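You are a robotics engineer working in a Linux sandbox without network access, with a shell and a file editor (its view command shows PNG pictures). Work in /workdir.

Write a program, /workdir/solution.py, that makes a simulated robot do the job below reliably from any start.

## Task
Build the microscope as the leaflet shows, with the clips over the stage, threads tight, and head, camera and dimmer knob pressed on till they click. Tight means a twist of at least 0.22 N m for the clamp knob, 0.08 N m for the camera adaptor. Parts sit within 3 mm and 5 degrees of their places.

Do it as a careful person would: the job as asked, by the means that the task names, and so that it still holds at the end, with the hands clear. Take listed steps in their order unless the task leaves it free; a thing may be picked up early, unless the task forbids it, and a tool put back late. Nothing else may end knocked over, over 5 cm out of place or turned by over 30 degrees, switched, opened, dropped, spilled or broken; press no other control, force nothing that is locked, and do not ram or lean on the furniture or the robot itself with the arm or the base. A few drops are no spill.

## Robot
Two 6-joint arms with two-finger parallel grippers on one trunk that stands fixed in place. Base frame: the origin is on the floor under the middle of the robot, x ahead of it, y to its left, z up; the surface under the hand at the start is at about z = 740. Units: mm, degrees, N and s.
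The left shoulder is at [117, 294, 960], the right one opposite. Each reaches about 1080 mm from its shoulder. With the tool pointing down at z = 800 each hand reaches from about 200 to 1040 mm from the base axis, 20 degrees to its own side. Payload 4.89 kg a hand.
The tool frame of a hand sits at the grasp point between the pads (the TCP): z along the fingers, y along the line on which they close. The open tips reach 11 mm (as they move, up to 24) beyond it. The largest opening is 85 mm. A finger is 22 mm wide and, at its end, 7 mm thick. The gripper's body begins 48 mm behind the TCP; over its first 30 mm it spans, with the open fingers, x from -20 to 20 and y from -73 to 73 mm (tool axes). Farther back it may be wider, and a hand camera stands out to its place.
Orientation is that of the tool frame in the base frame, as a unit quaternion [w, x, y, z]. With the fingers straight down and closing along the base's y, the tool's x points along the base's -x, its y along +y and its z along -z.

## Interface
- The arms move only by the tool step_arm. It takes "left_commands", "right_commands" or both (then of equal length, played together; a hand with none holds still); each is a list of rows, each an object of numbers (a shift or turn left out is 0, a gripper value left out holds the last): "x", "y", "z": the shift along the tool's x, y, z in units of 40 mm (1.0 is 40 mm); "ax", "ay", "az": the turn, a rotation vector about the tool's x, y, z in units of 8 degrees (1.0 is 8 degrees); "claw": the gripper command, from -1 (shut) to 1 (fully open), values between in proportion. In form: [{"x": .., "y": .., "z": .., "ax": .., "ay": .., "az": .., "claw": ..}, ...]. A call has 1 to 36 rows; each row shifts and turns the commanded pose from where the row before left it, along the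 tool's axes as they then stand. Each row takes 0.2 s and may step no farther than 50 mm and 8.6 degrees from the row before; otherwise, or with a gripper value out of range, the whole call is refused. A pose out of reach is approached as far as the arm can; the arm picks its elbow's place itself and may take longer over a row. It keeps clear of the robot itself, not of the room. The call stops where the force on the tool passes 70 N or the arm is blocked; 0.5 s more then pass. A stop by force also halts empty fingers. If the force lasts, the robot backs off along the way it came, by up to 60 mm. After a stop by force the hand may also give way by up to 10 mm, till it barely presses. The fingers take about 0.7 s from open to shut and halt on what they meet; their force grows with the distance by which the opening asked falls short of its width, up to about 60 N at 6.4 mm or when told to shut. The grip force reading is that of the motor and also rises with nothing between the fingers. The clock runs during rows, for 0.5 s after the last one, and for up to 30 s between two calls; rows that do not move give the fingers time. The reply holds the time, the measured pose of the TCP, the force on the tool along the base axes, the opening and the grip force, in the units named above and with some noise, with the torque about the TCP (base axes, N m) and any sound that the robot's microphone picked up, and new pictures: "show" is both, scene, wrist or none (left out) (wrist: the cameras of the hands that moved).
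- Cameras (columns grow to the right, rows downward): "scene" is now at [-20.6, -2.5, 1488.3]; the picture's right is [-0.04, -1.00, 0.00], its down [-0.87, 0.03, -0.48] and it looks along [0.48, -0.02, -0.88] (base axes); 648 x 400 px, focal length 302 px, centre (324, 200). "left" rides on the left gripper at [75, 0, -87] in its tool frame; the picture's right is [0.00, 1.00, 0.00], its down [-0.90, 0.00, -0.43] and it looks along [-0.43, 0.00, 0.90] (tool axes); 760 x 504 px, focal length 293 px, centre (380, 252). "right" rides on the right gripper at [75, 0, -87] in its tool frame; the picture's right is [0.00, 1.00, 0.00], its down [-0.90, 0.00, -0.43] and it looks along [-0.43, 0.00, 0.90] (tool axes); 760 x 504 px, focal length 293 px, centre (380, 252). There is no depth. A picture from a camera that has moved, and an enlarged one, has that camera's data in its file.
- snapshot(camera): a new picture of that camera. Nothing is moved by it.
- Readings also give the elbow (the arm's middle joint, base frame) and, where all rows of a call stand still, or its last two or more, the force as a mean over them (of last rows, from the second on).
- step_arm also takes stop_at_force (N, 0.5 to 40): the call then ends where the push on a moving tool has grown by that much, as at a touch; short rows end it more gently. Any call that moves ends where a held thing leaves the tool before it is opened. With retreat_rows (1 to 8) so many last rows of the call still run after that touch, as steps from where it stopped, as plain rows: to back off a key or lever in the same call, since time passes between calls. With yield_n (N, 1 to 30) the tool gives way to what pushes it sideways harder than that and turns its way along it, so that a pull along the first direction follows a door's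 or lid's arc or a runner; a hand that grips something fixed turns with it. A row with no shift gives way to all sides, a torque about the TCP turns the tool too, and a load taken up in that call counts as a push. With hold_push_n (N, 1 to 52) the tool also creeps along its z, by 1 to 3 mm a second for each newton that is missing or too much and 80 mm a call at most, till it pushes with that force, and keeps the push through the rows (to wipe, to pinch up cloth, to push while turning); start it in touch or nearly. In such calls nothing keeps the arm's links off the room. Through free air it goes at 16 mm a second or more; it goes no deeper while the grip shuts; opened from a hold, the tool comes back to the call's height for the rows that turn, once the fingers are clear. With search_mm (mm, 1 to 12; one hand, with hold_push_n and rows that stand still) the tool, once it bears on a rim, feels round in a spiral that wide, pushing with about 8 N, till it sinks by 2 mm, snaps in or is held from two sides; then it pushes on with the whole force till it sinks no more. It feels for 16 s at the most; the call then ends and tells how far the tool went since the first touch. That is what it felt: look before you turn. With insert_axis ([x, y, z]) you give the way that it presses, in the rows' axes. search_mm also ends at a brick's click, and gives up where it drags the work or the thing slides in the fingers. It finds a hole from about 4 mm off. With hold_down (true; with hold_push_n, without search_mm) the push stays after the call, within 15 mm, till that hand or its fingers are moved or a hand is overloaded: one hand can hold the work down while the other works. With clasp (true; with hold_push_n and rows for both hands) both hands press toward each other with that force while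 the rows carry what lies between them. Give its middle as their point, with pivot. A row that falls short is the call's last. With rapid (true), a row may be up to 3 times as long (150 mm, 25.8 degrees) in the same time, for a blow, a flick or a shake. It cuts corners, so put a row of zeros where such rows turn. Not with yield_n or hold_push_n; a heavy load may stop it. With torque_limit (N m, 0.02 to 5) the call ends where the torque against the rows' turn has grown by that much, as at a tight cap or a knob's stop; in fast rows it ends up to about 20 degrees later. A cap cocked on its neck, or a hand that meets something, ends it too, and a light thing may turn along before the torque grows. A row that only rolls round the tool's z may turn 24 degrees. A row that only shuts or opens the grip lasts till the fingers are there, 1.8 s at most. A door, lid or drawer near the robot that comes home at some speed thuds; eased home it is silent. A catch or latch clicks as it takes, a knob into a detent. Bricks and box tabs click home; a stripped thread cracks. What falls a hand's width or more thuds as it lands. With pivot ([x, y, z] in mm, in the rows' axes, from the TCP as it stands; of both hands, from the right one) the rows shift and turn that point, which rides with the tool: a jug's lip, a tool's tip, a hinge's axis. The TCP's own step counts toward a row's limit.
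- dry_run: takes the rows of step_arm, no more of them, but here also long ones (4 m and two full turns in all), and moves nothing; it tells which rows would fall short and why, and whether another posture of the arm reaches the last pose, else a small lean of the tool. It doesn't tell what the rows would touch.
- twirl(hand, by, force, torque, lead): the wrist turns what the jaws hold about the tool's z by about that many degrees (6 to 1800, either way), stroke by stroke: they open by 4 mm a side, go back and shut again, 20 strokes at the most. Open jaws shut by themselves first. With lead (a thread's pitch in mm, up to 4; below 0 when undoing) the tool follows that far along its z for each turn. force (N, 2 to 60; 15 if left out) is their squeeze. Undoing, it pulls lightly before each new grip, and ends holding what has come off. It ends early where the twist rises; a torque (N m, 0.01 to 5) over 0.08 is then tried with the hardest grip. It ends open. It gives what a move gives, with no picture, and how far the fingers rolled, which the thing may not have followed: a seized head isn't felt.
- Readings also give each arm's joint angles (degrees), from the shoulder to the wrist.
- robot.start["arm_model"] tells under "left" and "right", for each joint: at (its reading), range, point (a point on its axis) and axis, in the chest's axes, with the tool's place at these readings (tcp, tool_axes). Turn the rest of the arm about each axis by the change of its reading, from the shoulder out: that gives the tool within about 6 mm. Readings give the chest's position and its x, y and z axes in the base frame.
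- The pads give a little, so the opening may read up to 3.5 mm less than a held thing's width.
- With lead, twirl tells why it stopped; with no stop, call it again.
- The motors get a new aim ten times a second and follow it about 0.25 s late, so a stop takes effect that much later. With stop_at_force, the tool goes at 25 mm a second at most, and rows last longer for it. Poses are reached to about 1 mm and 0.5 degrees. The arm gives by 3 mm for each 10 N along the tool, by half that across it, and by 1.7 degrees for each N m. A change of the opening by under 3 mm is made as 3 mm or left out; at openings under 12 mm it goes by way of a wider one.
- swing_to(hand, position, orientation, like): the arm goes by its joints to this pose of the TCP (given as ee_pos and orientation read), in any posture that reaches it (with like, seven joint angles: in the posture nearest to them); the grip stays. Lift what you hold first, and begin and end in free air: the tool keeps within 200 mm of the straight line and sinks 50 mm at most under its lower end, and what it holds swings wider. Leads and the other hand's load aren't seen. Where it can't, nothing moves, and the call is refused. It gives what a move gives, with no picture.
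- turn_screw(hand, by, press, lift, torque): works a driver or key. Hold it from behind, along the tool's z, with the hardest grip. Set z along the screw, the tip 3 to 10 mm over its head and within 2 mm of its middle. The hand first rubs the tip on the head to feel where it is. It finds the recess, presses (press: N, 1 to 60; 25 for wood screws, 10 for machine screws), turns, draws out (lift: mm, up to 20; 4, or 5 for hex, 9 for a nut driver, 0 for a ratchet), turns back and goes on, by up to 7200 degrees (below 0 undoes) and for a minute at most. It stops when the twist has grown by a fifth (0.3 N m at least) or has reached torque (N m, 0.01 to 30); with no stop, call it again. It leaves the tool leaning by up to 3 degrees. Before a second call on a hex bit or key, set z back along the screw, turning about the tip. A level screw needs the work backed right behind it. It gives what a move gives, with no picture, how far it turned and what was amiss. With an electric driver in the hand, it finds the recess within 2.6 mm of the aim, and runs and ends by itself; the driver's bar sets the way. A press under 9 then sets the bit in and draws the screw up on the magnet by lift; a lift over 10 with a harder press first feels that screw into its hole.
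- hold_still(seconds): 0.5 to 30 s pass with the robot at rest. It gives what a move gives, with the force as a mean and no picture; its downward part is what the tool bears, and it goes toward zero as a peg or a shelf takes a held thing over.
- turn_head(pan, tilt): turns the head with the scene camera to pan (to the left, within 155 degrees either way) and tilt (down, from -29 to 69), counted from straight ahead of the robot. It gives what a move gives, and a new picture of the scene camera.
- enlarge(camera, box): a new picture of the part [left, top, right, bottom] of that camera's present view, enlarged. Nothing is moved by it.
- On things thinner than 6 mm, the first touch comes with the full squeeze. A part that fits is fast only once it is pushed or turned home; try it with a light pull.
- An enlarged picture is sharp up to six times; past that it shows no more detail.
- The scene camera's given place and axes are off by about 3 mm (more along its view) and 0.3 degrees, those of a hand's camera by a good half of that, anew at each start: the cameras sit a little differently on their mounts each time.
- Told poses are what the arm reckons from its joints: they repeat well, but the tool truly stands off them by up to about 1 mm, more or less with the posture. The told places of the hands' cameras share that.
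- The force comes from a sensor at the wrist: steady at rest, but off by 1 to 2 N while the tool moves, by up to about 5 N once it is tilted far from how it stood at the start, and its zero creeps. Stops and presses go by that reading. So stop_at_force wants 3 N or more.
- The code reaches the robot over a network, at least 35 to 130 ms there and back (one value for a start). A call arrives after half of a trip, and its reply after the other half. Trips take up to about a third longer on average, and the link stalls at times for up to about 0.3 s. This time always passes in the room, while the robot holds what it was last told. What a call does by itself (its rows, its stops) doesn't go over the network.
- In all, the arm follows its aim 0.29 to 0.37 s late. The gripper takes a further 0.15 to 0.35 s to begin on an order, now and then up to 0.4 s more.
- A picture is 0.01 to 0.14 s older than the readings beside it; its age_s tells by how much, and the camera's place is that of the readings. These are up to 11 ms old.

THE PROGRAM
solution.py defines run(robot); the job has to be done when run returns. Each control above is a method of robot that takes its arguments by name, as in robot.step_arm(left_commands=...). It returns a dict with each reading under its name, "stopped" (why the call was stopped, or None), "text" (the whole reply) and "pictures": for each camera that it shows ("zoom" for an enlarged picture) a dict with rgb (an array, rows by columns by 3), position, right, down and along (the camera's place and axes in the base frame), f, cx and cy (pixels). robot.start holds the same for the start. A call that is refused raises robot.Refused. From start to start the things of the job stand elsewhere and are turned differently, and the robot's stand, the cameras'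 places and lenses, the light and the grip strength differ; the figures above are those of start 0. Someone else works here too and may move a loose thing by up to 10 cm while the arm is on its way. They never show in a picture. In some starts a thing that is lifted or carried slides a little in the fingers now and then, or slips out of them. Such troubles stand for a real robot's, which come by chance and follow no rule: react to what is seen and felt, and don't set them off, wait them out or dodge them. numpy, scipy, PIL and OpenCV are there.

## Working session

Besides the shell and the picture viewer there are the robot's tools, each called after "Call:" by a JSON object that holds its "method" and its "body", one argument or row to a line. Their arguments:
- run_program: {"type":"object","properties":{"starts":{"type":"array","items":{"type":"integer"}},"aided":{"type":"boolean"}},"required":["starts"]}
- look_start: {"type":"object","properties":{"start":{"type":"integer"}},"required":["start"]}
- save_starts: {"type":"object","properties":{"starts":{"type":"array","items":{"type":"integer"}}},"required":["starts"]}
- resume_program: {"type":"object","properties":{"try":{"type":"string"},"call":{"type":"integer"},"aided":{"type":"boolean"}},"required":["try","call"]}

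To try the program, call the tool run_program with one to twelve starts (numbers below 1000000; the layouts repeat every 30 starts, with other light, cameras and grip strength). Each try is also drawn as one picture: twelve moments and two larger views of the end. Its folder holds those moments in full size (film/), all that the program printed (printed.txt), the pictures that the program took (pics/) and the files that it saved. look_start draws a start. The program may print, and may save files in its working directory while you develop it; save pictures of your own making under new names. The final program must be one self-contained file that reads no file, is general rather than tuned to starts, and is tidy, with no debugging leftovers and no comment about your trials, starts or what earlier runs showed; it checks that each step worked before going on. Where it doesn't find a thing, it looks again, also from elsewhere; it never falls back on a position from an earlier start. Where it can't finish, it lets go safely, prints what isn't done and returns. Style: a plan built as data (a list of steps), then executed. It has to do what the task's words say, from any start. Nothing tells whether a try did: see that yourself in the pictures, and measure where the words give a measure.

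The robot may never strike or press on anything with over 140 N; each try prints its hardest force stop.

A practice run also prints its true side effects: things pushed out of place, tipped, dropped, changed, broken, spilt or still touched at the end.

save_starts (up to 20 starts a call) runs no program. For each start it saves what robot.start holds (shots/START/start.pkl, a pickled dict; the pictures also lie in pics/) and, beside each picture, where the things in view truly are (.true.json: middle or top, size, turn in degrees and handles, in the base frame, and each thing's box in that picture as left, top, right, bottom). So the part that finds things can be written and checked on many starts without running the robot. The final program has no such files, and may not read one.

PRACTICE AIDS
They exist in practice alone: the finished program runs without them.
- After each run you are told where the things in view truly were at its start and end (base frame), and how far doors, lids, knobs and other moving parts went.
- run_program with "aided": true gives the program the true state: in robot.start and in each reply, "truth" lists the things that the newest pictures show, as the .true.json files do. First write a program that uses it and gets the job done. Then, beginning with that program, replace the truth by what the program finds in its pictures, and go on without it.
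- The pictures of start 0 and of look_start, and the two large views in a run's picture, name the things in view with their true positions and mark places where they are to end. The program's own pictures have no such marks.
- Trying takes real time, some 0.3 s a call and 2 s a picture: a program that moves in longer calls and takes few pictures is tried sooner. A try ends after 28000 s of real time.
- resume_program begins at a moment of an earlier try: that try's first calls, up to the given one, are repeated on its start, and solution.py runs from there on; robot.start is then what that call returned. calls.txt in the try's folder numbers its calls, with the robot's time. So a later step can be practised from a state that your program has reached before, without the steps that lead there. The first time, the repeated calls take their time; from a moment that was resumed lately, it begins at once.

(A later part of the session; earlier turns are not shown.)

```bash
cd /workdir && cat src/g_motion.py src/h_bench.py
```

```text
# ---------------------------------------------------------------------------
# Moving the arms
# ---------------------------------------------------------------------------

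ROW_SHIFT, ROW_TURN, MOST_ROWS = 47.0, 8.2, 36
SAFE_HEIGHT = 860.0     # above any loose part, wherever it has been moved


class Trouble(Exception):
    """Something did not go as planned; the message says what."""


class Dropped(Trouble):
    """The hand has lost what it held."""


def pointing(yaw, lean=0.0, position=(0, 0, 0)):
    """A tool pose with the fingers down, leaning toward where its camera looks."""
    return frame(-Z, bearing(yaw + 90), position) @ turn(Y, -lean)


def line(A, B):
    return lambda fractions: between(A, B, fractions)


def row_lengths(poses):
    """The steps between poses, in rows at full speed."""
    shifts = np.linalg.norm(np.diff(poses[:, :3, 3], axis=0), axis=1)
    turns = np.linalg.norm(rotvec(poses[:-1, :3, :3].transpose(0, 2, 1) @ poses[1:, :3, :3]), axis=1)
    return np.maximum(shifts / ROW_SHIFT, turns / ROW_TURN) + 1e-6


def sampled(leg):
    """Fractions along a leg of a way, close enough together to check it."""
    return np.linspace(0, 1, 3 + math.ceil(4 * row_lengths(leg(np.linspace(0, 1, 9))).sum()))


def paced(leg, fractions, room):
    """The poses of a leg's rows: slow near things and at both ends."""
    lengths = row_lengths(leg(fractions))
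    gone = np.cumsum(lengths) - lengths / 2
    speed = np.clip(ndimage.minimum_filter1d(room, 7)[1:] / 35, 0.25, 1.0)
    speed = np.minimum(speed, 0.3 + 0.6 * np.minimum(gone, lengths.sum() - gone))
    time = np.concatenate([[0], np.cumsum(lengths / speed)])
    return list(leg(np.interp(np.linspace(0, time[-1], math.ceil(time[-1]) + 1)[1:], time, fractions)))


def hand_room(poses, opening, bodies, load=None, far=35.0):
    """How far the gripper and its load are from the bodies at each pose."""
    points, radii = hand_skin(round(opening))
    if load is not None:
        points, radii = np.concatenate([points, load.skin]), np.concatenate([radii, np.zeros(len(load.shape.skin))])
    return clearance(apply(poses.astype(np.float32), points), radii, bodies, far)


class Arm:
    def __init__(self, rig, side, chain):
        self.rig, self.side, self.chain = rig, side, chain
        self.sign = 1 if side == "left" else -1
        self.aim = self.tool
        self.parking = pointing(0, 0, (340, 300 * self.sign, 1300))
        self.load = None        # the held part and its pose in the tool's frame
        picture = rig.state["pictures"][side]
        self.camera = Camera(side, picture, inverse(self.tool))

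    def read(self, key):
        return np.array(self.rig.state[f"{self.side}_{key}"], float)

    @property
    def tool(self):
        return pose(Rotation.from_quat(np.roll(self.read("orientation"), -1)).as_matrix(), self.read("ee_pos"))

    @property
    def opening(self):
        return float(np.clip(self.read("opening"), 0, WIDEST))

    @property
    def other(self):
        return next(arm for arm in self.rig.arms if arm is not self)

    @property
    def parked(self):
        return gap(self.aim, self.parking)[0] < 5

    @property
    def held(self):
        return Body(self.load.shape, self.tool @ self.load.T)

    def bodies(self, at=None):
        """Its links and fingers, as they are or with the tool at a pose."""
        if at is not None:
            return self.chain.bodies(self.joints(at[None])[0]) + hand_parts(self.opening, at)
        return self.chain.bodies(self.read("joint angles")[self.chain.moving]) + hand_parts(self.opening, self.tool)

    def joints(self, poses):
        return self.chain.solve(poses)[0]

    def elbow_room(self, poses, bodies, far=35.0, alone=False):
        """How far the arm is from the things, the other arm and itself at each pose; -99 where out of reach."""
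        q, reached = self.chain.solve(poses)
        room = np.full(len(poses), -99.0)
        if reached.any():
            poses, balls = poses[reached], self.chain.balls(q[reached])
            other, moving = self.other.bodies(self.other.parking if alone else None), self.chain.ball_joints > 0
            room[reached] = np.minimum.reduce([
                clearance(balls[:, moving], self.chain.ball_radii[moving] + 10, [*bodies, *other], far),
                clearance(apply(poses, HAND_BALLS[:, :3]), HAND_BALLS[:, 3] + 10, other, far),
                self.chain.self_clearance(balls, poses) - 15])
        return room

    def room(self, poses, opening=None):
        """How far hand, arm and load are from everything else at each pose."""
        room = self.elbow_room(poses, self.rig.bodies)
        some = room > -99
        if some.any():
            room[some] = np.minimum(room[some], hand_room(
                poses[some], self.opening if opening is None else opening, [*self.rig.bodies, *self.rig.stand], self.load))
        return room

    def play(self, poses, opening=None, wait=0, **options):
        """Send the tool through poses, one a row; then wait so many rows."""
        rows = []
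        for T in poses:
            step = inverse(self.aim) @ T
            rows.append(dict(zip(("x", "y", "z", "ax", "ay", "az"),
                                 map(float, [*step[:3, 3] / 40, *rotvec(step) / 8]))))
            self.aim = T
        rows += [{} for _ in range(wait)]
        if opening is not None:
            rows[0]["claw"] = float(np.clip(2 * opening / WIDEST - 1, -1, 1))
        held = self.opening
        for first in range(0, len(rows), MOST_ROWS):
            reply = self.rig.call("step_arm", **{f"{self.side}_commands": rows[first:first + MOST_ROWS]}, **options)
            if reply["stopped"]:
                break
        off, askew = gap(self.tool, self.aim)
        if reply["stopped"] or "hold_push_n" in options or off > 1.5 or askew > 1:
            self.aim = self.tool if askew > 1 else pose(self.aim[:3, :3], self.tool[:3, 3])
        if self.load is not None and opening is None and (
                self.opening < max(held - 2.5, 0.4) or "left the tool" in str(reply["stopped"])):
            raise Dropped(f"the {self.load.shape.name} slipped out of the {self.side} hand")
        return reply

    def slide(self, goal, speed=50.0, **options):
        """Go straight to a pose at so many mm a second."""
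        shifts, turns = gap(self.aim, goal)
        count = max(1, math.ceil(max(shifts / min(0.2 * speed, ROW_SHIFT), turns / min(0.1 * speed, ROW_TURN))))
        return self.play(between(self.aim, goal, np.arange(1, count + 1) / count), **options)

    def ease(self, goal, speed=25.0, **options):
        """Slide on to a pose, making up for what the tool now lags behind its aim."""
        return self.slide(self.aim @ inverse(self.tool) @ goal, speed, **options)

    def grip(self, opening):
        if self.play([], opening, wait=3)["stopped"]:
            self.play([], opening, wait=3)
        return self.opening

    def _swing(self, A, B):
        q = self.joints(np.array([A, B]))
        return lambda fractions: self.chain.forward(q[0] + np.asarray(fractions)[:, None] * (q[1] - q[0]))

    def _detours(self, start, goal):
        """Stops to try on the way: none, then ever higher above both ends, then to any side as well."""
        low = self.load is not None or np.linalg.norm(start[:2, 3] - goal[:2, 3]) < 60
        if low or min(start[2, 3], goal[2, 3]) > SAFE_HEIGHT:
            yield start, goal
        top = max(start[2, 3], goal[2, 3], 0 if low else SAFE_HEIGHT)
        for rise in (0, 25, 60, 110, 170, 240, 320):
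            yield tuple(moved(T, (top + rise - T[2, 3]) * Z) for T in (start, goal))
        for _ in range(25):
            A, B = (self._way_out(T) for T in (start, goal))
            via = between(start, goal, [RNG.uniform()])[0]
            yield A, pointing(heading(-via[:3, 0]), 0, (*via[:2, 3] + RNG.normal(0, 100, 2), top + RNG.uniform(0, 200))), B

    def _way_out(self, T):
        """A pose some way off T, up or back and to any side, that has room on the straight way there."""
        ways = RNG.uniform(30, 150) * unit(Z - RNG.integers(3, size=(4, 1)) * T[:3, 2] + RNG.normal(0, 0.8, (4, 3)))
        room = self.room(np.array([moved(T, share * way) for way in ways for share in (0.3, 0.6, 1.0)]))
        return moved(T, ways[room.reshape(4, 3).min(1).argmax()])

    def route(self, goal, opening=None, margins=(18, 9, 3)):
        """The rows' poses of a clear way to goal, or None. Near its ends it may pass as close as they are."""
        ends = np.array([self.aim, goal])
        opening = max(self.opening, opening or 0.0)
        room_at_ends = self.room(ends, opening)
        if room_at_ends[1] < 0:
            return None
        for margin, stops in ((margin, stops) for margin in margins for stops in self._detours(*ends)):
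            legs = [(line(ends[0], stops[0]), 0.05), *((self._swing(*pair), 0.25) for pair in zip(stops, stops[1:])),
                    (line(stops[-1], goal), 0.05)]
            rows = {}
            for k in sorted(range(len(legs)), key=lambda k: -legs[k][1]):
                leg, widening = legs[k]
                fractions = sampled(leg)
                poses = leg(fractions)
                room = self.room(poses, opening)
                away = np.linalg.norm(poses[:, None, :3, 3] - ends[:, :3, 3], axis=2) + 60 * np.linalg.norm(
                    poses[:, None, :3, :3] - ends[:, :3, :3], axis=(2, 3))
                needed = (np.minimum(0.7 * room_at_ends, room_at_ends - 1) + widening * away).min(1)
                if (room < np.minimum(margin, needed)).any():
                    break
                rows[k] = paced(leg, fractions, room) if max(gap(poses[0], poses[-1])) > 0.05 else []
            else:
                return [T for k in sorted(rows) for T in rows[k]] or [goal]
        return None

    def follow(self, rows, opening=None):
        """Go along a route; False if there is none."""
        if rows is None:
            return False
        reply = self.play(rows, opening)
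        if reply["stopped"] or gap(self.tool, rows[-1])[0] > 10:
            raise Trouble(f"the {self.side} hand was held up on its way")
        if gap(self.tool, rows[-1])[0] > 2:
            self.ease(rows[-1])
        return True

    def travel(self, goal, opening=None):
        """Go to a pose by a clear way; the other hand parks if it is in the way."""
        other = self.other
        if self.follow(self.route(goal, opening, (18,)), opening):
            return
        if not other.parked and other.load is None:
            other.follow(other.route(other.parking))
        if not self.follow(self.route(goal, opening), opening):
            raise Trouble(f"there is no clear way for the {self.side} hand")

    def park(self):
        if not self.parked:
            self.travel(self.parking)

    def facing(self, point, yaw, lean, distance, row=0.36):
        """The tool pose at which the camera has the point so far off, and so far down its picture."""
        T = pointing(yaw, lean)
        lens = T @ self.camera.seat
        ray = lens[:3, :3] @ unit([0, (row - 0.5) * self.camera.size[1], self.camera.f])
        return moved(T, point - distance * ray - lens[:3, 3])

    def look(self, point, span):
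        return self.rig.picture(self.camera, self.tool, point, span)


class Rig:
    """The robot with its arms and cameras; bodies are the things that it keeps clear of."""
    bodies = ()

    def __init__(self, robot):
        self.robot, self.state, self.sounds = robot, dict(robot.start), ""
        chest = pose(np.array(self.state["chest axes"]).T, self.state["chest position"])
        self.stand = [Body(STAND, chest)]
        self.arms = [Arm(self, side, Chain(self.state["arm_model"][side], chest)) for side in ("left", "right")]
        self.head = Camera("scene", self.state["pictures"]["scene"], np.eye(4))

    def call(self, control, **arguments):
        try:
            reply = getattr(self.robot, control)(**arguments)
        except self.robot.Refused as refusal:
            raise Trouble(f"the robot refused: {refusal}") from refusal
        self.state.update(reply)
        self.sounds += str(reply.get("heard") or "")
        return reply

    def face(self, point):
        """Turn the head to a point, and give the picture."""
        way = point - self.head.seat[:3, 3]
        picture = self.call("turn_head", pan=heading(way), tilt=min(angle(way, Z) - 90, 68.0))["pictures"]["scene"]
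        self.head.seat = camera_pose(picture)
        return View(picture, self.head, self.screens())

    def screens(self):
        return [body for arm in self.arms for body in arm.bodies()]

    def picture(self, camera, carrier, point, span):
        """An enlarged picture, span mm high, round a point."""
        seen = apply(inverse(carrier @ camera.seat), point)
        size = camera.size
        half = size * np.clip(camera.f * span / max(seen[2], 1) / size[1], 1 / 6, 1) / 2
        middle = np.clip(size / 2 + camera.f * seen[:2] / max(seen[2], 1), half, size - half)
        box = [float(v) for v in (*(middle - half), *(middle + half))]
        return View(self.call("enlarge", camera=camera.name, box=box)["pictures"]["zoom"], camera, self.screens())


# ---------------------------------------------------------------------------
# Keeping track of what lies on the bench
# ---------------------------------------------------------------------------

TABLE_TOP = 740.0
ON_THE_MAT = {"table": shift(115), "leaflet": shift(79, 90, 10), "wall": shift(-100, 670)}
FITTINGS = ("clip rack", "tube rack", "eyepiece rack", "scrap tray")


def upright(T):
    return pose(turn(Z, heading(T[:3, 0]))[:3, :3], T[:3, 3])


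def level(shifts, turns):
    """The slack of something that stays level and at its height."""
    return slack((shifts, shifts, 0.01), (0.01, 0.01, turns))


def righted(body):
    """A part that is the same upside down is taken to be the right way up."""
    if body.shape.flips and body.T[2, 2] < 0:
        body.T = turned(body.T, turn(body.T[:3, 0], 180), body.middle)
    return body


class Bench(Rig):
    """The robot's picture of the bench: furniture, loose parts and the parts that are built in."""

    def __init__(self, robot):
        super().__init__(robot)
        self.furniture, self.loose, self.built = [], [], {}
        self.mishaps = []       # arms and tool poses at which something went wrong

    @property
    def bodies(self):
        return [*self.furniture, *self.built.values(), *self.loose]

    @property
    def base(self):
        return self.built["base"]

    @property
    def middle(self):
        return self.furniture[0].T[:3, 3] - 50 * X

    def others(self, part):
        return [body for body in self.bodies if body is not part]

    def tops(self):
        return [*self.furniture, self.base]

    def clear_the_view(self):
        for arm in self.arms:
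            arm.park()

    def _furnish(self, mat):
        self.furniture = [Body(KIT["mat"], mat), *(Body(KIT[name], mat @ T) for name, T in ON_THE_MAT.items())]

    def _mat_in(self, view):
        """The pose of the blue patch that has the size of the mat, if there is one."""
        evidence = Evidence(view, TABLE_TOP)
        blue = cv2.morphologyEx((mat_coloured(evidence.tones) & ~evidence.screened).astype(np.uint8),
                                cv2.MORPH_OPEN, np.ones((2, 2)))
        labels = cv2.connectedComponents(cv2.dilate(blue, np.ones((5, 5))))[1] * blue
        for label in np.argsort(-np.bincount(labels[labels > 0], minlength=1))[:3]:
            rays = evidence.rays(np.flatnonzero(labels == label))
            points = view.eye + rays * ((TABLE_TOP + 10 - view.eye[2]) / rays[:, 2:])
            centre, size, yaw = cv2.minAreaRect(points[:, :2].astype(np.float32))
            if np.allclose(sorted(size), (550, 630), rtol=0.12):
                return shift(*centre, TABLE_TOP) @ turn(Z, wrap(yaw, 90))
        return None

    def find_base(self):
        for arm in self.arms:
            arm.slide(moved(arm.aim, max(0.0, 1150 - arm.aim[2, 3]) * Z), 200)
        self.clear_the_view()
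        for x, y in ((450, 0), (600, 0), (450, 250), (450, -250)):
            view = self.face(np.array([x, y, TABLE_TOP]))
            mat = self._mat_in(view)
            if mat is None:
                continue
            self._furnish(mat)
            views = [view, self.picture(self.head, np.eye(4), self.middle, 480)]
            best = max(Search(views, self.furniture).guesses(KIT["base"], self.middle, 200), key=lambda g: g.score)
            if best.merit > Search.FAIR:
                fit = fit_edges(KIT["base"], best.body.T, views[1:], (), 8, slack((20, 20, 0.5), (0.1, 0.1, 10)))
                self.built["base"] = Body(KIT["base"], fit.T)
                return
        raise Trouble("the microscope's base is not to be seen")

    def viewpoints(self, arm, point, distance, wishes):
        """Tool poses that look at a point, nearest to the wished (yaw, lean) first, with what each costs."""
        choices = [(yaw + more_yaw, lean + more_lean, distance + farther,
                    abs(more_yaw) / 25 + abs(more_lean) / 12 + farther / 30)
                   for yaw, lean in wishes for more_yaw in (0, -25, 25) for more_lean in (0, -12, 12)
                   for farther in (0, 40, 90)]
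        poses = np.array([arm.facing(point, *choice[:3]) for choice in choices])
        return poses, np.array([choice[3] for choice in choices])

    def go_to_best(self, arm, poses, costs):
        """Go to the cheapest of the poses that is clear; False if there is none."""
        poses = poses[np.argsort(costs, kind="stable")[:120]]
        return any(arm.follow(arm.route(T, margins=(18,))) for T in poses[arm.room(poses) > 20][:5])

    def go_look(self, arm, poses, costs, point, span):
        return arm.look(point, span) if self.go_to_best(arm, poses, costs) else None

    def calibrate(self):
        """Find how each hand's camera sits, from close pictures of the base from all sides."""
        seen, self.loose = [], [Body(KIT["unseen parts"], self.furniture[1].T)]
        deck = apply(self.base.T, (-15, 0, DECK))
        for arm in self.arms:
            arm.other.park()
            wishes = [(yaw * arm.sign, lean) for yaw, lean in
                      ((-170, 20), (-90, 35), (-90, -20), (0, -20), (20, 15), (90, 30))]
            views = [self.go_look(arm, *self.viewpoints(arm, deck, 190, [wish]), deck, 170) for wish in wishes]
            base = Body(self.base.shape, self.base.T)
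            if fit_mounts([base], [view for view in views if view], [], 8.0) < 0.3:
                raise Trouble(f"the {arm.side} hand's camera doesn't show the base as expected")
            seen.append(base.T)
        self.base.T = upright(between(*seen, [0.5])[0])

    def survey(self):
        """Pictures of the whole bench: from the head, and from both hands from several sides."""
        self.clear_the_view()
        self.face(self.middle)
        views = [self.picture(self.head, np.eye(4), self.middle + (x, y, 0), 360)
                 for x in (-130, 130) for y in (-240, 240)]
        for arm in self.arms:
            stops = [(-30, 110, -90), (-10, 320, -90), (-130, 300, 0), (-120, 100, 0), (-20, 330, 90), (-20, 120, 90)]
            for x, y, yaw in stops + [(150, 230, 90), (140, 280, -45)] * (arm.side == "right"):
                point = self.middle + (x, y * arm.sign, 20)
                views.append(self.go_look(arm, *self.viewpoints(arm, point, 310, [(yaw * arm.sign, 0)]), point, 330))
            arm.park()
        return [view for view in views if view]

    def _settle_furniture(self, views):
        """With the base known, find how the head's camera sits and where the mat's edges are."""
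        tiles = [view for view in views if view.camera is self.head]
        fit_mounts([], tiles, [], 6.0, fixed=[self.base])
        mat = self.furniture[0]
        mat = moved(mat.T, (self.base.T[2, 3] - 10 - mat.T[2, 3]) * Z)
        self._furnish(fit_edges(KIT["mat"], mat, views, [self.base, self.furniture[2]], 12, level(20, 3)).T)

    def _find_fittings(self, views):
        """Racks and tray stay where they are; the head hides the rack that it stands on."""
        large = [KIT[name] for name in (*FITTINGS, "head", "focus arm", "ring light", "zoom body", "stage plate")]
        for guess in Search(views, self.tops()).find(large, self.tops(), self.middle, 450):
            if guess.body.shape.name in FITTINGS and guess.merit > Search.FAIR:
                self.furniture.append(guess.body)
            elif guess.body.shape.name == "head" and guess.body.T[2, 2] > 0.98:
                yaw = turn(Z, heading(guess.body.T[:3, 0]))
                self.furniture.append(Body(KIT["head rack"], moved(yaw, (*guess.body.T[:2, 3], self.base.T[2, 3]))))

    def take_stock(self, names, views=()):
        """Find the named parts, wherever they lie; those that don't show are left out."""
        self.loose = [Body(KIT["unseen parts"], self.furniture[1].T)]
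        views = [*views, *self.survey()]
        if len(self.furniture) == 1 + len(ON_THE_MAT):
            self._settle_furniture(views)
            self._find_fittings(views)
        fixed, sure = [*self.furniture, *self.built.values()], []
        for attempt in range(3):
            search, within = Search(views, self.tops()), 450 + 100 * attempt
            missing = without([KIT[name] for name in names], [body.shape for body in sure])
            guesses = search.find(missing, fixed + sure, self.middle, within)
            self.loose = sure + [righted(guess.body) for guess in guesses]
            sure += [guess.body for guess in guesses if guess.merit > Search.FAIR + 0.05]
            if len(sure) == len(names) or attempt == 2 or attempt == 1 and len(self.loose) == len(names):
                return
            search.assume(fixed + sure)
            for spot in search.spots(self.middle, within, len(names) - len(sure) + 2 * attempt):
                views += self.look_round(spot, 2, 230, 240)

    def nearest_arm(self, point):
        return self.arms[0] if point[1] > 0 else self.arms[1]

    def look_round(self, point, count, distance, span, arm=None, eyes=(), part=None):
        """Close pictures of a point from sides that differ from one another and from the given eyes."""
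        arm = arm or self.nearest_arm(point)
        arm.other.park()
        poses = np.array([arm.facing(point, yaw, lean, distance + farther) for yaw in range(0, 360, 30)
                          for lean in (-20, 5, 30) for farther in (0, 50)])
        q = arm.joints(poses)
        sights = (poses @ arm.camera.seat)[:, :3, 3] - point
        lines = point + np.linspace(0.12, 1, 12)[:, None] * sights[:, None]
        blocked = clearance(lines, 8.0, self.others(part), 1.0) < 0
        views, eyes = [], list(eyes)
        for _ in range(count):
            alike = sum(np.maximum(45 - np.degrees(np.arccos((unit(sights) @ unit(eye - point)).clip(-1, 1))), 0)
                        for eye in eyes)
            costs = (np.abs(q - arm.joints(arm.aim[None])).max(1) / 60 + np.linalg.norm(sights, axis=1) / 50
                     + 4 * blocked + alike / 6)
            view = self.go_look(arm, poses, costs, point, span)
            if view is not None:
                views.append(view)
                eyes.append(view.eye)
        return views

    def watch(self, worker, marks, stops):
        """Put the other hand where it sees the marks from the side, clear of a hand that will go to the stops."""
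        arm, point = worker.other, marks.mean(0)
        poses = np.array([arm.facing(point, yaw, lean, distance, 0.45) for yaw in range(0, 360, 15)
                          for lean in (15, 30, 45) for distance in (240, 310, 400)])
        poses = poses[arm.elbow_room(poses, [body for T in stops for body in worker.bodies(T)]) > 15]
        if len(poses):
            eyes = (poses @ arm.camera.seat)[:, :3, 3]
            lines = marks[:, None] + np.geomspace(5, 220, 24)[:, None] * unit(eyes[:, None] - marks)[:, :, None]
            hidden = clearance(lines.reshape(-1, 24, 3), 1.0, self.bodies + worker.bodies(), 1.0) < 0
            alike = unit(eyes - point) @ unit((worker.tool @ worker.camera.seat)[:3, 3] - point)
            costs = (10 * hidden.reshape(len(poses), -1).mean(1) + 5 * alike ** 2 + 2 * unit(eyes - point)[:, 2] ** 2
                     + np.linalg.norm(eyes - point, axis=1) / 120
                     + np.abs(arm.joints(poses) - arm.joints(arm.aim[None])).max(1) / 150)
            if self.go_to_best(arm, poses, costs):
                return
        arm.park()

    def track(self, views, screens, point, within, reach, prior):
        """Move the microscope, as far as it is built, to where the views show it."""
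        fit = fit_motion(list(self.built.values()), views, screens, reach, prior, point, within)
        self.note("track", fit.support, fit.count, apply(fit.T, point) - point, rotvec(fit.T)[2])
        if fit.support > 0.15:
            for body in self.built.values():
                body.T = upright(fit.T @ body.T)
        return fit.support > 0.15

    def line_up(self, view, screens, point):
        """Shift a view so that it shows the microscope round a point where that is known to be."""
        fit = fit_motion(list(self.built.values()), [view], screens, 3.0, slack(1.2, 0.1), point, 70)
        self.note("line up", fit.support, fit.count, apply(fit.T, point) - point)
        if fit.support > 0.15:
            view.told = inverse(fit.T) @ view.told
        return view

    def seek(self, part):
        """Look for a part near where it was; False if it doesn't show there."""
        near = np.append(part.middle[:2], TABLE_TOP + 20)
        self.loose = [*without(self.loose, [part]), Body(KIT["unseen parts"], self.furniture[1].T)]
        try:
            views = self.look_round(near, 4, 290, 320, part=self.loose[-1])
        finally:
            self.loose[-1] = part
        guesses = Search(views, self.tops()).find([part.shape], self.others(part), near, 150)
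        if guesses:
            part.T = righted(guesses[0].body).T
        return bool(guesses)

    def recognise(self, part, views):
        """Put a loose part where close pictures show it; False if they don't show it about there."""
        search = Search(views, self.tops())
        search.assume(self.others(part))
        guesses = [search.polish(part)]
        for _ in range(1 if guesses[0].merit > Search.SURE else 3):
            guesses += search.guesses(part.shape, part.middle, 25)
        top = max(guess.score for guess in guesses)
        rivals = []
        for guess in sorted(guesses, key=lambda guess: -guess.score):
            if guess.score > (0.7 if guess.merit > Search.FAIR else 0.5) * top and guess.merit > Search.POOR and not any(
                    np.all(np.less(part.shape.apart(righted(guess.body).T, other.T), (3, 12))) for other in rivals):
                rivals.append(righted(guess.body))
        if not rivals:
            return False
        screens = [body for body in self.others(part) if body.near(part, 60)]
        fits = [fit_edges(part.shape, body.T, views, screens, 3.0) for body in rivals[:6]]
        rated = [search.rate(Body(part.shape, fit.T)) for fit in fits]
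        fit, guess = max(zip(fits, rated), key=lambda pair: pair[0].support * pair[1].score * (3.5 + pair[0].T[2, 2]))
        if guess.merit < 0.12 or fit.support < 0.18:
            return False
        part.T = fit.T
        return True
```

```bash
cd /workdir && for s in 0 3 13 19; do echo "== $s"; cat runs/013_start$s/printed.txt | tail -30 | cut -c1-220; grep -c TROUBLE runs/013_start$s/log.txt; grep TROUBLE runs/013_start$s/log.txt | cut -c1-200; done; cat dev/hooks.py
```

```text
== 0
5
 191s TROUBLE the left hand was held up on its way
 452s TROUBLE there is no clear way for the right hand
 526s TROUBLE the stage clip is no longer where it was
 1109s TROUBLE the left hand was held up on its way
 1111s TROUBLE the left hand was held up on its way
== 3
0
== 13
1
 1508s TROUBLE the fingers did not close on the eye cup as expected
== 19
2
 353s TROUBLE the stage clip is no longer where it was
 1438s TROUBLE the fingers did not close on the eye cup as expected
import pickle,time,os,json,traceback,re
np.set_printoptions(precision=2,suppress=True,linewidth=200)
_K=int(os.getcwd().split('start')[-1]);_CFG=json.load(open('/workdir/tmp/cfg.json'));_LOG=open('log.txt','w');_N=[0,0];_T0=time.time();_TR=[]
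def _f(w): return f'{w:.2f}' if isinstance(w,(float,np.floating)) else '('+' '.join(map(_f,w))+')' if isinstance(w,tuple) else str(w)
def _log(*w): print(*map(_f,w),file=_LOG,flush=True)
_call=Rig.call
def call(self,control,**a):
    _N[0]+=1;r=_call(self,control,**a)
    if control not in('enlarge','turn_head'):
        opts={k:v for k,v in a.items() if not k.endswith('commands') and k!='insert_axis'}
        open('texts.txt','a').write(f'#{_N[0]} {control} {opts}\n{r["text"]}\n')
        extra=[l for l in r['text'].split('\n') if l.strip() and not re.match(r'(t|left_[\w ]*|right_[\w ]*|chest [\w ]*|head pan, tilt):',l)]
        extra=[l for l in extra if not re.match(r'(Executed|Played) \d+ (of \d+ )?rows?\.$',l)]
        extra=[l for l in extra if not re.search('joints allow|changed by as much|stops so far',l)]
        if extra: _log('   #',_N[0],control,*opts.values(),'|',' / '.join(extra)[:520])
    return r
Rig.call=call
def _overlay(view,bodies):
    im=(255*(view.rgb/255.)**.75).astype('u1')
    for b,c in zip(bodies,[(255,0,255)]+[(0,255,0)]*60):
        t=Trace(b,view,[s for s in bodies if s is not b],1,250)
        if t.count:
            for p in view.project(apply(b.T,t.local))[0]: cv2.circle(im,(int(p[0]*16),int(p[1]*16)),20,c,-1,cv2.LINE_AA,4)
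    return im
def _state(self):
    return dict(furniture=[(b.shape.name,b.T) for b in self.furniture],loose=[(b.shape.name,b.T) for b in self.loose],built={k:(b.shape.name,b.T) for k,b in self.built.items()},
      mounts=[(c.mount,c.tint,c.seat) for c in(self.head,self.arms[0].camera,self.arms[1].camera)],aims=[a.aim for a in self.arms],todo=[s.name for s in self.todo],call=_N[0],
      loads=[a.load and (a.load.shape.name,a.load.T) for a in self.arms],state={k:x for k,x in self.state.items() if k not in('pictures','text','truth')})
def note(self,*words,views=(),bodies=(),move=None,prior=None):
    if move is not None:
        m=move;words+=(m.arm.side,'w',m.hold.width,'open',m.opening,'cost',m.cost,'slants',slant_of(np.array([m.start@m.grasp,m.goal@m.grasp])).round(),'tip',apply(m.grasp,[0,0,tip_reach(m.hold.width)]).round(1),'cam',round(heading((m.goal@m.grasp)[:3,0])),'to',m.goal[:3,3].round(),round(angle(m.goal[:3,2],Z)))
    if words[0]=='inspect': words+=(bodies[0].middle.round(1),round(angle(bodies[0].T[:3,2],Z),1))
    if words[0] in('load','check','hover','inspect') and len(bodies):
        c=[t for t in self.state.get('truth') or [] if t['name']==bodies[0].shape.name and 'centre' in t];mid=sum(bodies[0].bounds)/2
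        if c: t=min(c,key=lambda t:np.linalg.norm(mid-t['centre']));words+=('ERR',(mid-t['centre']).round(1),'tilt',round(angle(bodies[0].T[:3,2],Z)),t.get('tilt'),*(['yaw',round(wrap(heading(bodies[0].T[:3,0])-t.get('yaw',t.get('turn',0))-90,bodies[0].shape.symmetry),1)] if bodies[0].shape.symmetry and bodies[0].T[2,2]>.9 else []),*(['PRIOR',(sum(prior.bounds)/2-t['centre']).round(1)] if prior else []))
    if len(views):
        _N[1]+=1;words+=(f'[{_N[1]}]',)
        for i,v in enumerate(views):
            im=_overlay(v,list(bodies));cv2.putText(im,f'{_N[1]} {words[0]} {self.todo[0].name if self.todo else ""}',(5,28),0,.9,(255,255,0),2);cv2.imwrite(f'n{_N[1]:03d}_{i}.jpg',im[:,:,::-1])
        pickle.dump(dict(words=words,truth=self.state.get('truth'),prior=prior and prior.T,job=_state(self),bodies=[(b.shape.name,b.T) for b in bodies],views=[dict(cam=v.camera.name,png=cv2.imencode('.png',v.rgb)[1],told=v.told,f=v.f,centre=v.centre,screens=[(s.shape.name,s.T) for s in v.screens if s.shape.name!='link']) for v in views]),open(f'n{_N[1]:03d}.pkl','wb'))
    _log(f' {self.state["t"]:.0f}s',*words)
    if words[0]=='TROUBLE':
        _TR.append(1);pickle.dump(_state(self),open(f't{len(_TR):02d}.pkl','wb'))
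        if len(_TR)>_CFG.get('troubles',10): raise _Enough
Job.note=note
def _restore(job,S):
    B=lambda x:Body(KIT[x[0]],x[1].copy())
    job.furniture=[B(x) for x in S['furniture']];job.loose=[B(x) for x in S['loose']];job.built={k:B(x) for k,x in S['built'].items()}
    for c,(m,t,s) in zip((job.head,job.arms[0].camera,job.arms[1].camera),S['mounts']): c.mount,c.tint,c.seat=m,t,s
    job.todo=[s for s in PLAN if s.name in S['todo']]
_do=Job.do
class _Enough(BaseException): pass
def do(self,step):
    i=PLAN.index(step);pickle.dump(_state(self),open(f's{i:02d}.pkl','wb'))
    if i>=_CFG.get('stop',99): raise _Enough
    if _CFG.get('bail') and self.state['t']>_CFG['bail']: raise _Enough
    _log(f'== {i} {step.name} call {_N[0]} t {self.state["t"]:.0f} real {time.time()-_T0:.0f}');return _do(self,step)
Job.do=do
_ts=Bench.take_stock
def take_stock(self,names,views=()):
    _TR.append(1) if len(names)<20 else 0
    if len(_TR)>_CFG.get('troubles',10): raise _Enough
    _ts(self,names,views);_log(' stock',len(self.loose),'of',len(names),f't {self.state["t"]:.0f}',[(p.shape.name,*map(int,p.middle),round(angle(p.T[:3,2],Z))) for p in self.loose if p.T[2,2]<.97],[b.shape.name for b in self.furniture[4:]])
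Bench.take_stock=take_stock
_prepare=Job.prepare
def prepare(self):
    path=f'/workdir/tmp/ready{_K}.pkl'
    if _CFG.get('resume'):
        S=pickle.load(open(_CFG['resume'],'rb'));_restore(self,S);self.state.update(self.robot.real_start);_N[0]=S['call']
        for a,aim in zip(self.arms,S['aims']): a.aim=aim
    elif _CFG.get('cached') and os.path.exists(path):
        for arm in self.arms: arm.slide(moved(arm.aim,max(0.,1150-arm.aim[2,3])*Z),200)
        self.clear_the_view();_restore(self,pickle.load(open(path,'rb')));self.face(self.middle)
    else:
        _prepare(self);pickle.dump(_state(self),open(path,'wb'))
    if 'only' in _CFG: self.todo=[PLAN[i] for i in _CFG['only']]
Job.prepare=prepare
_run=run
def run(robot):
    if not _CFG.get('resume'): pickle.dump({k:v for k,v in robot.start.items() if k!='truth'},open('start.pkl','wb'))
    if _CFG.get('resume'):
        class R:
            start=pickle.load(open(f'/workdir/shots/{_K}/start.pkl','rb'));real_start=robot.start;Refused=robot.Refused
            def __getattr__(s,k): return getattr(robot,k)
        r=R()
    else: r=robot
    try: _run(r)
    except _Enough: pass
    except Exception: _log(traceback.format_exc());print(traceback.format_exc()[-300:])
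    _log(f'end real {time.time()-_T0:.0f}')
```

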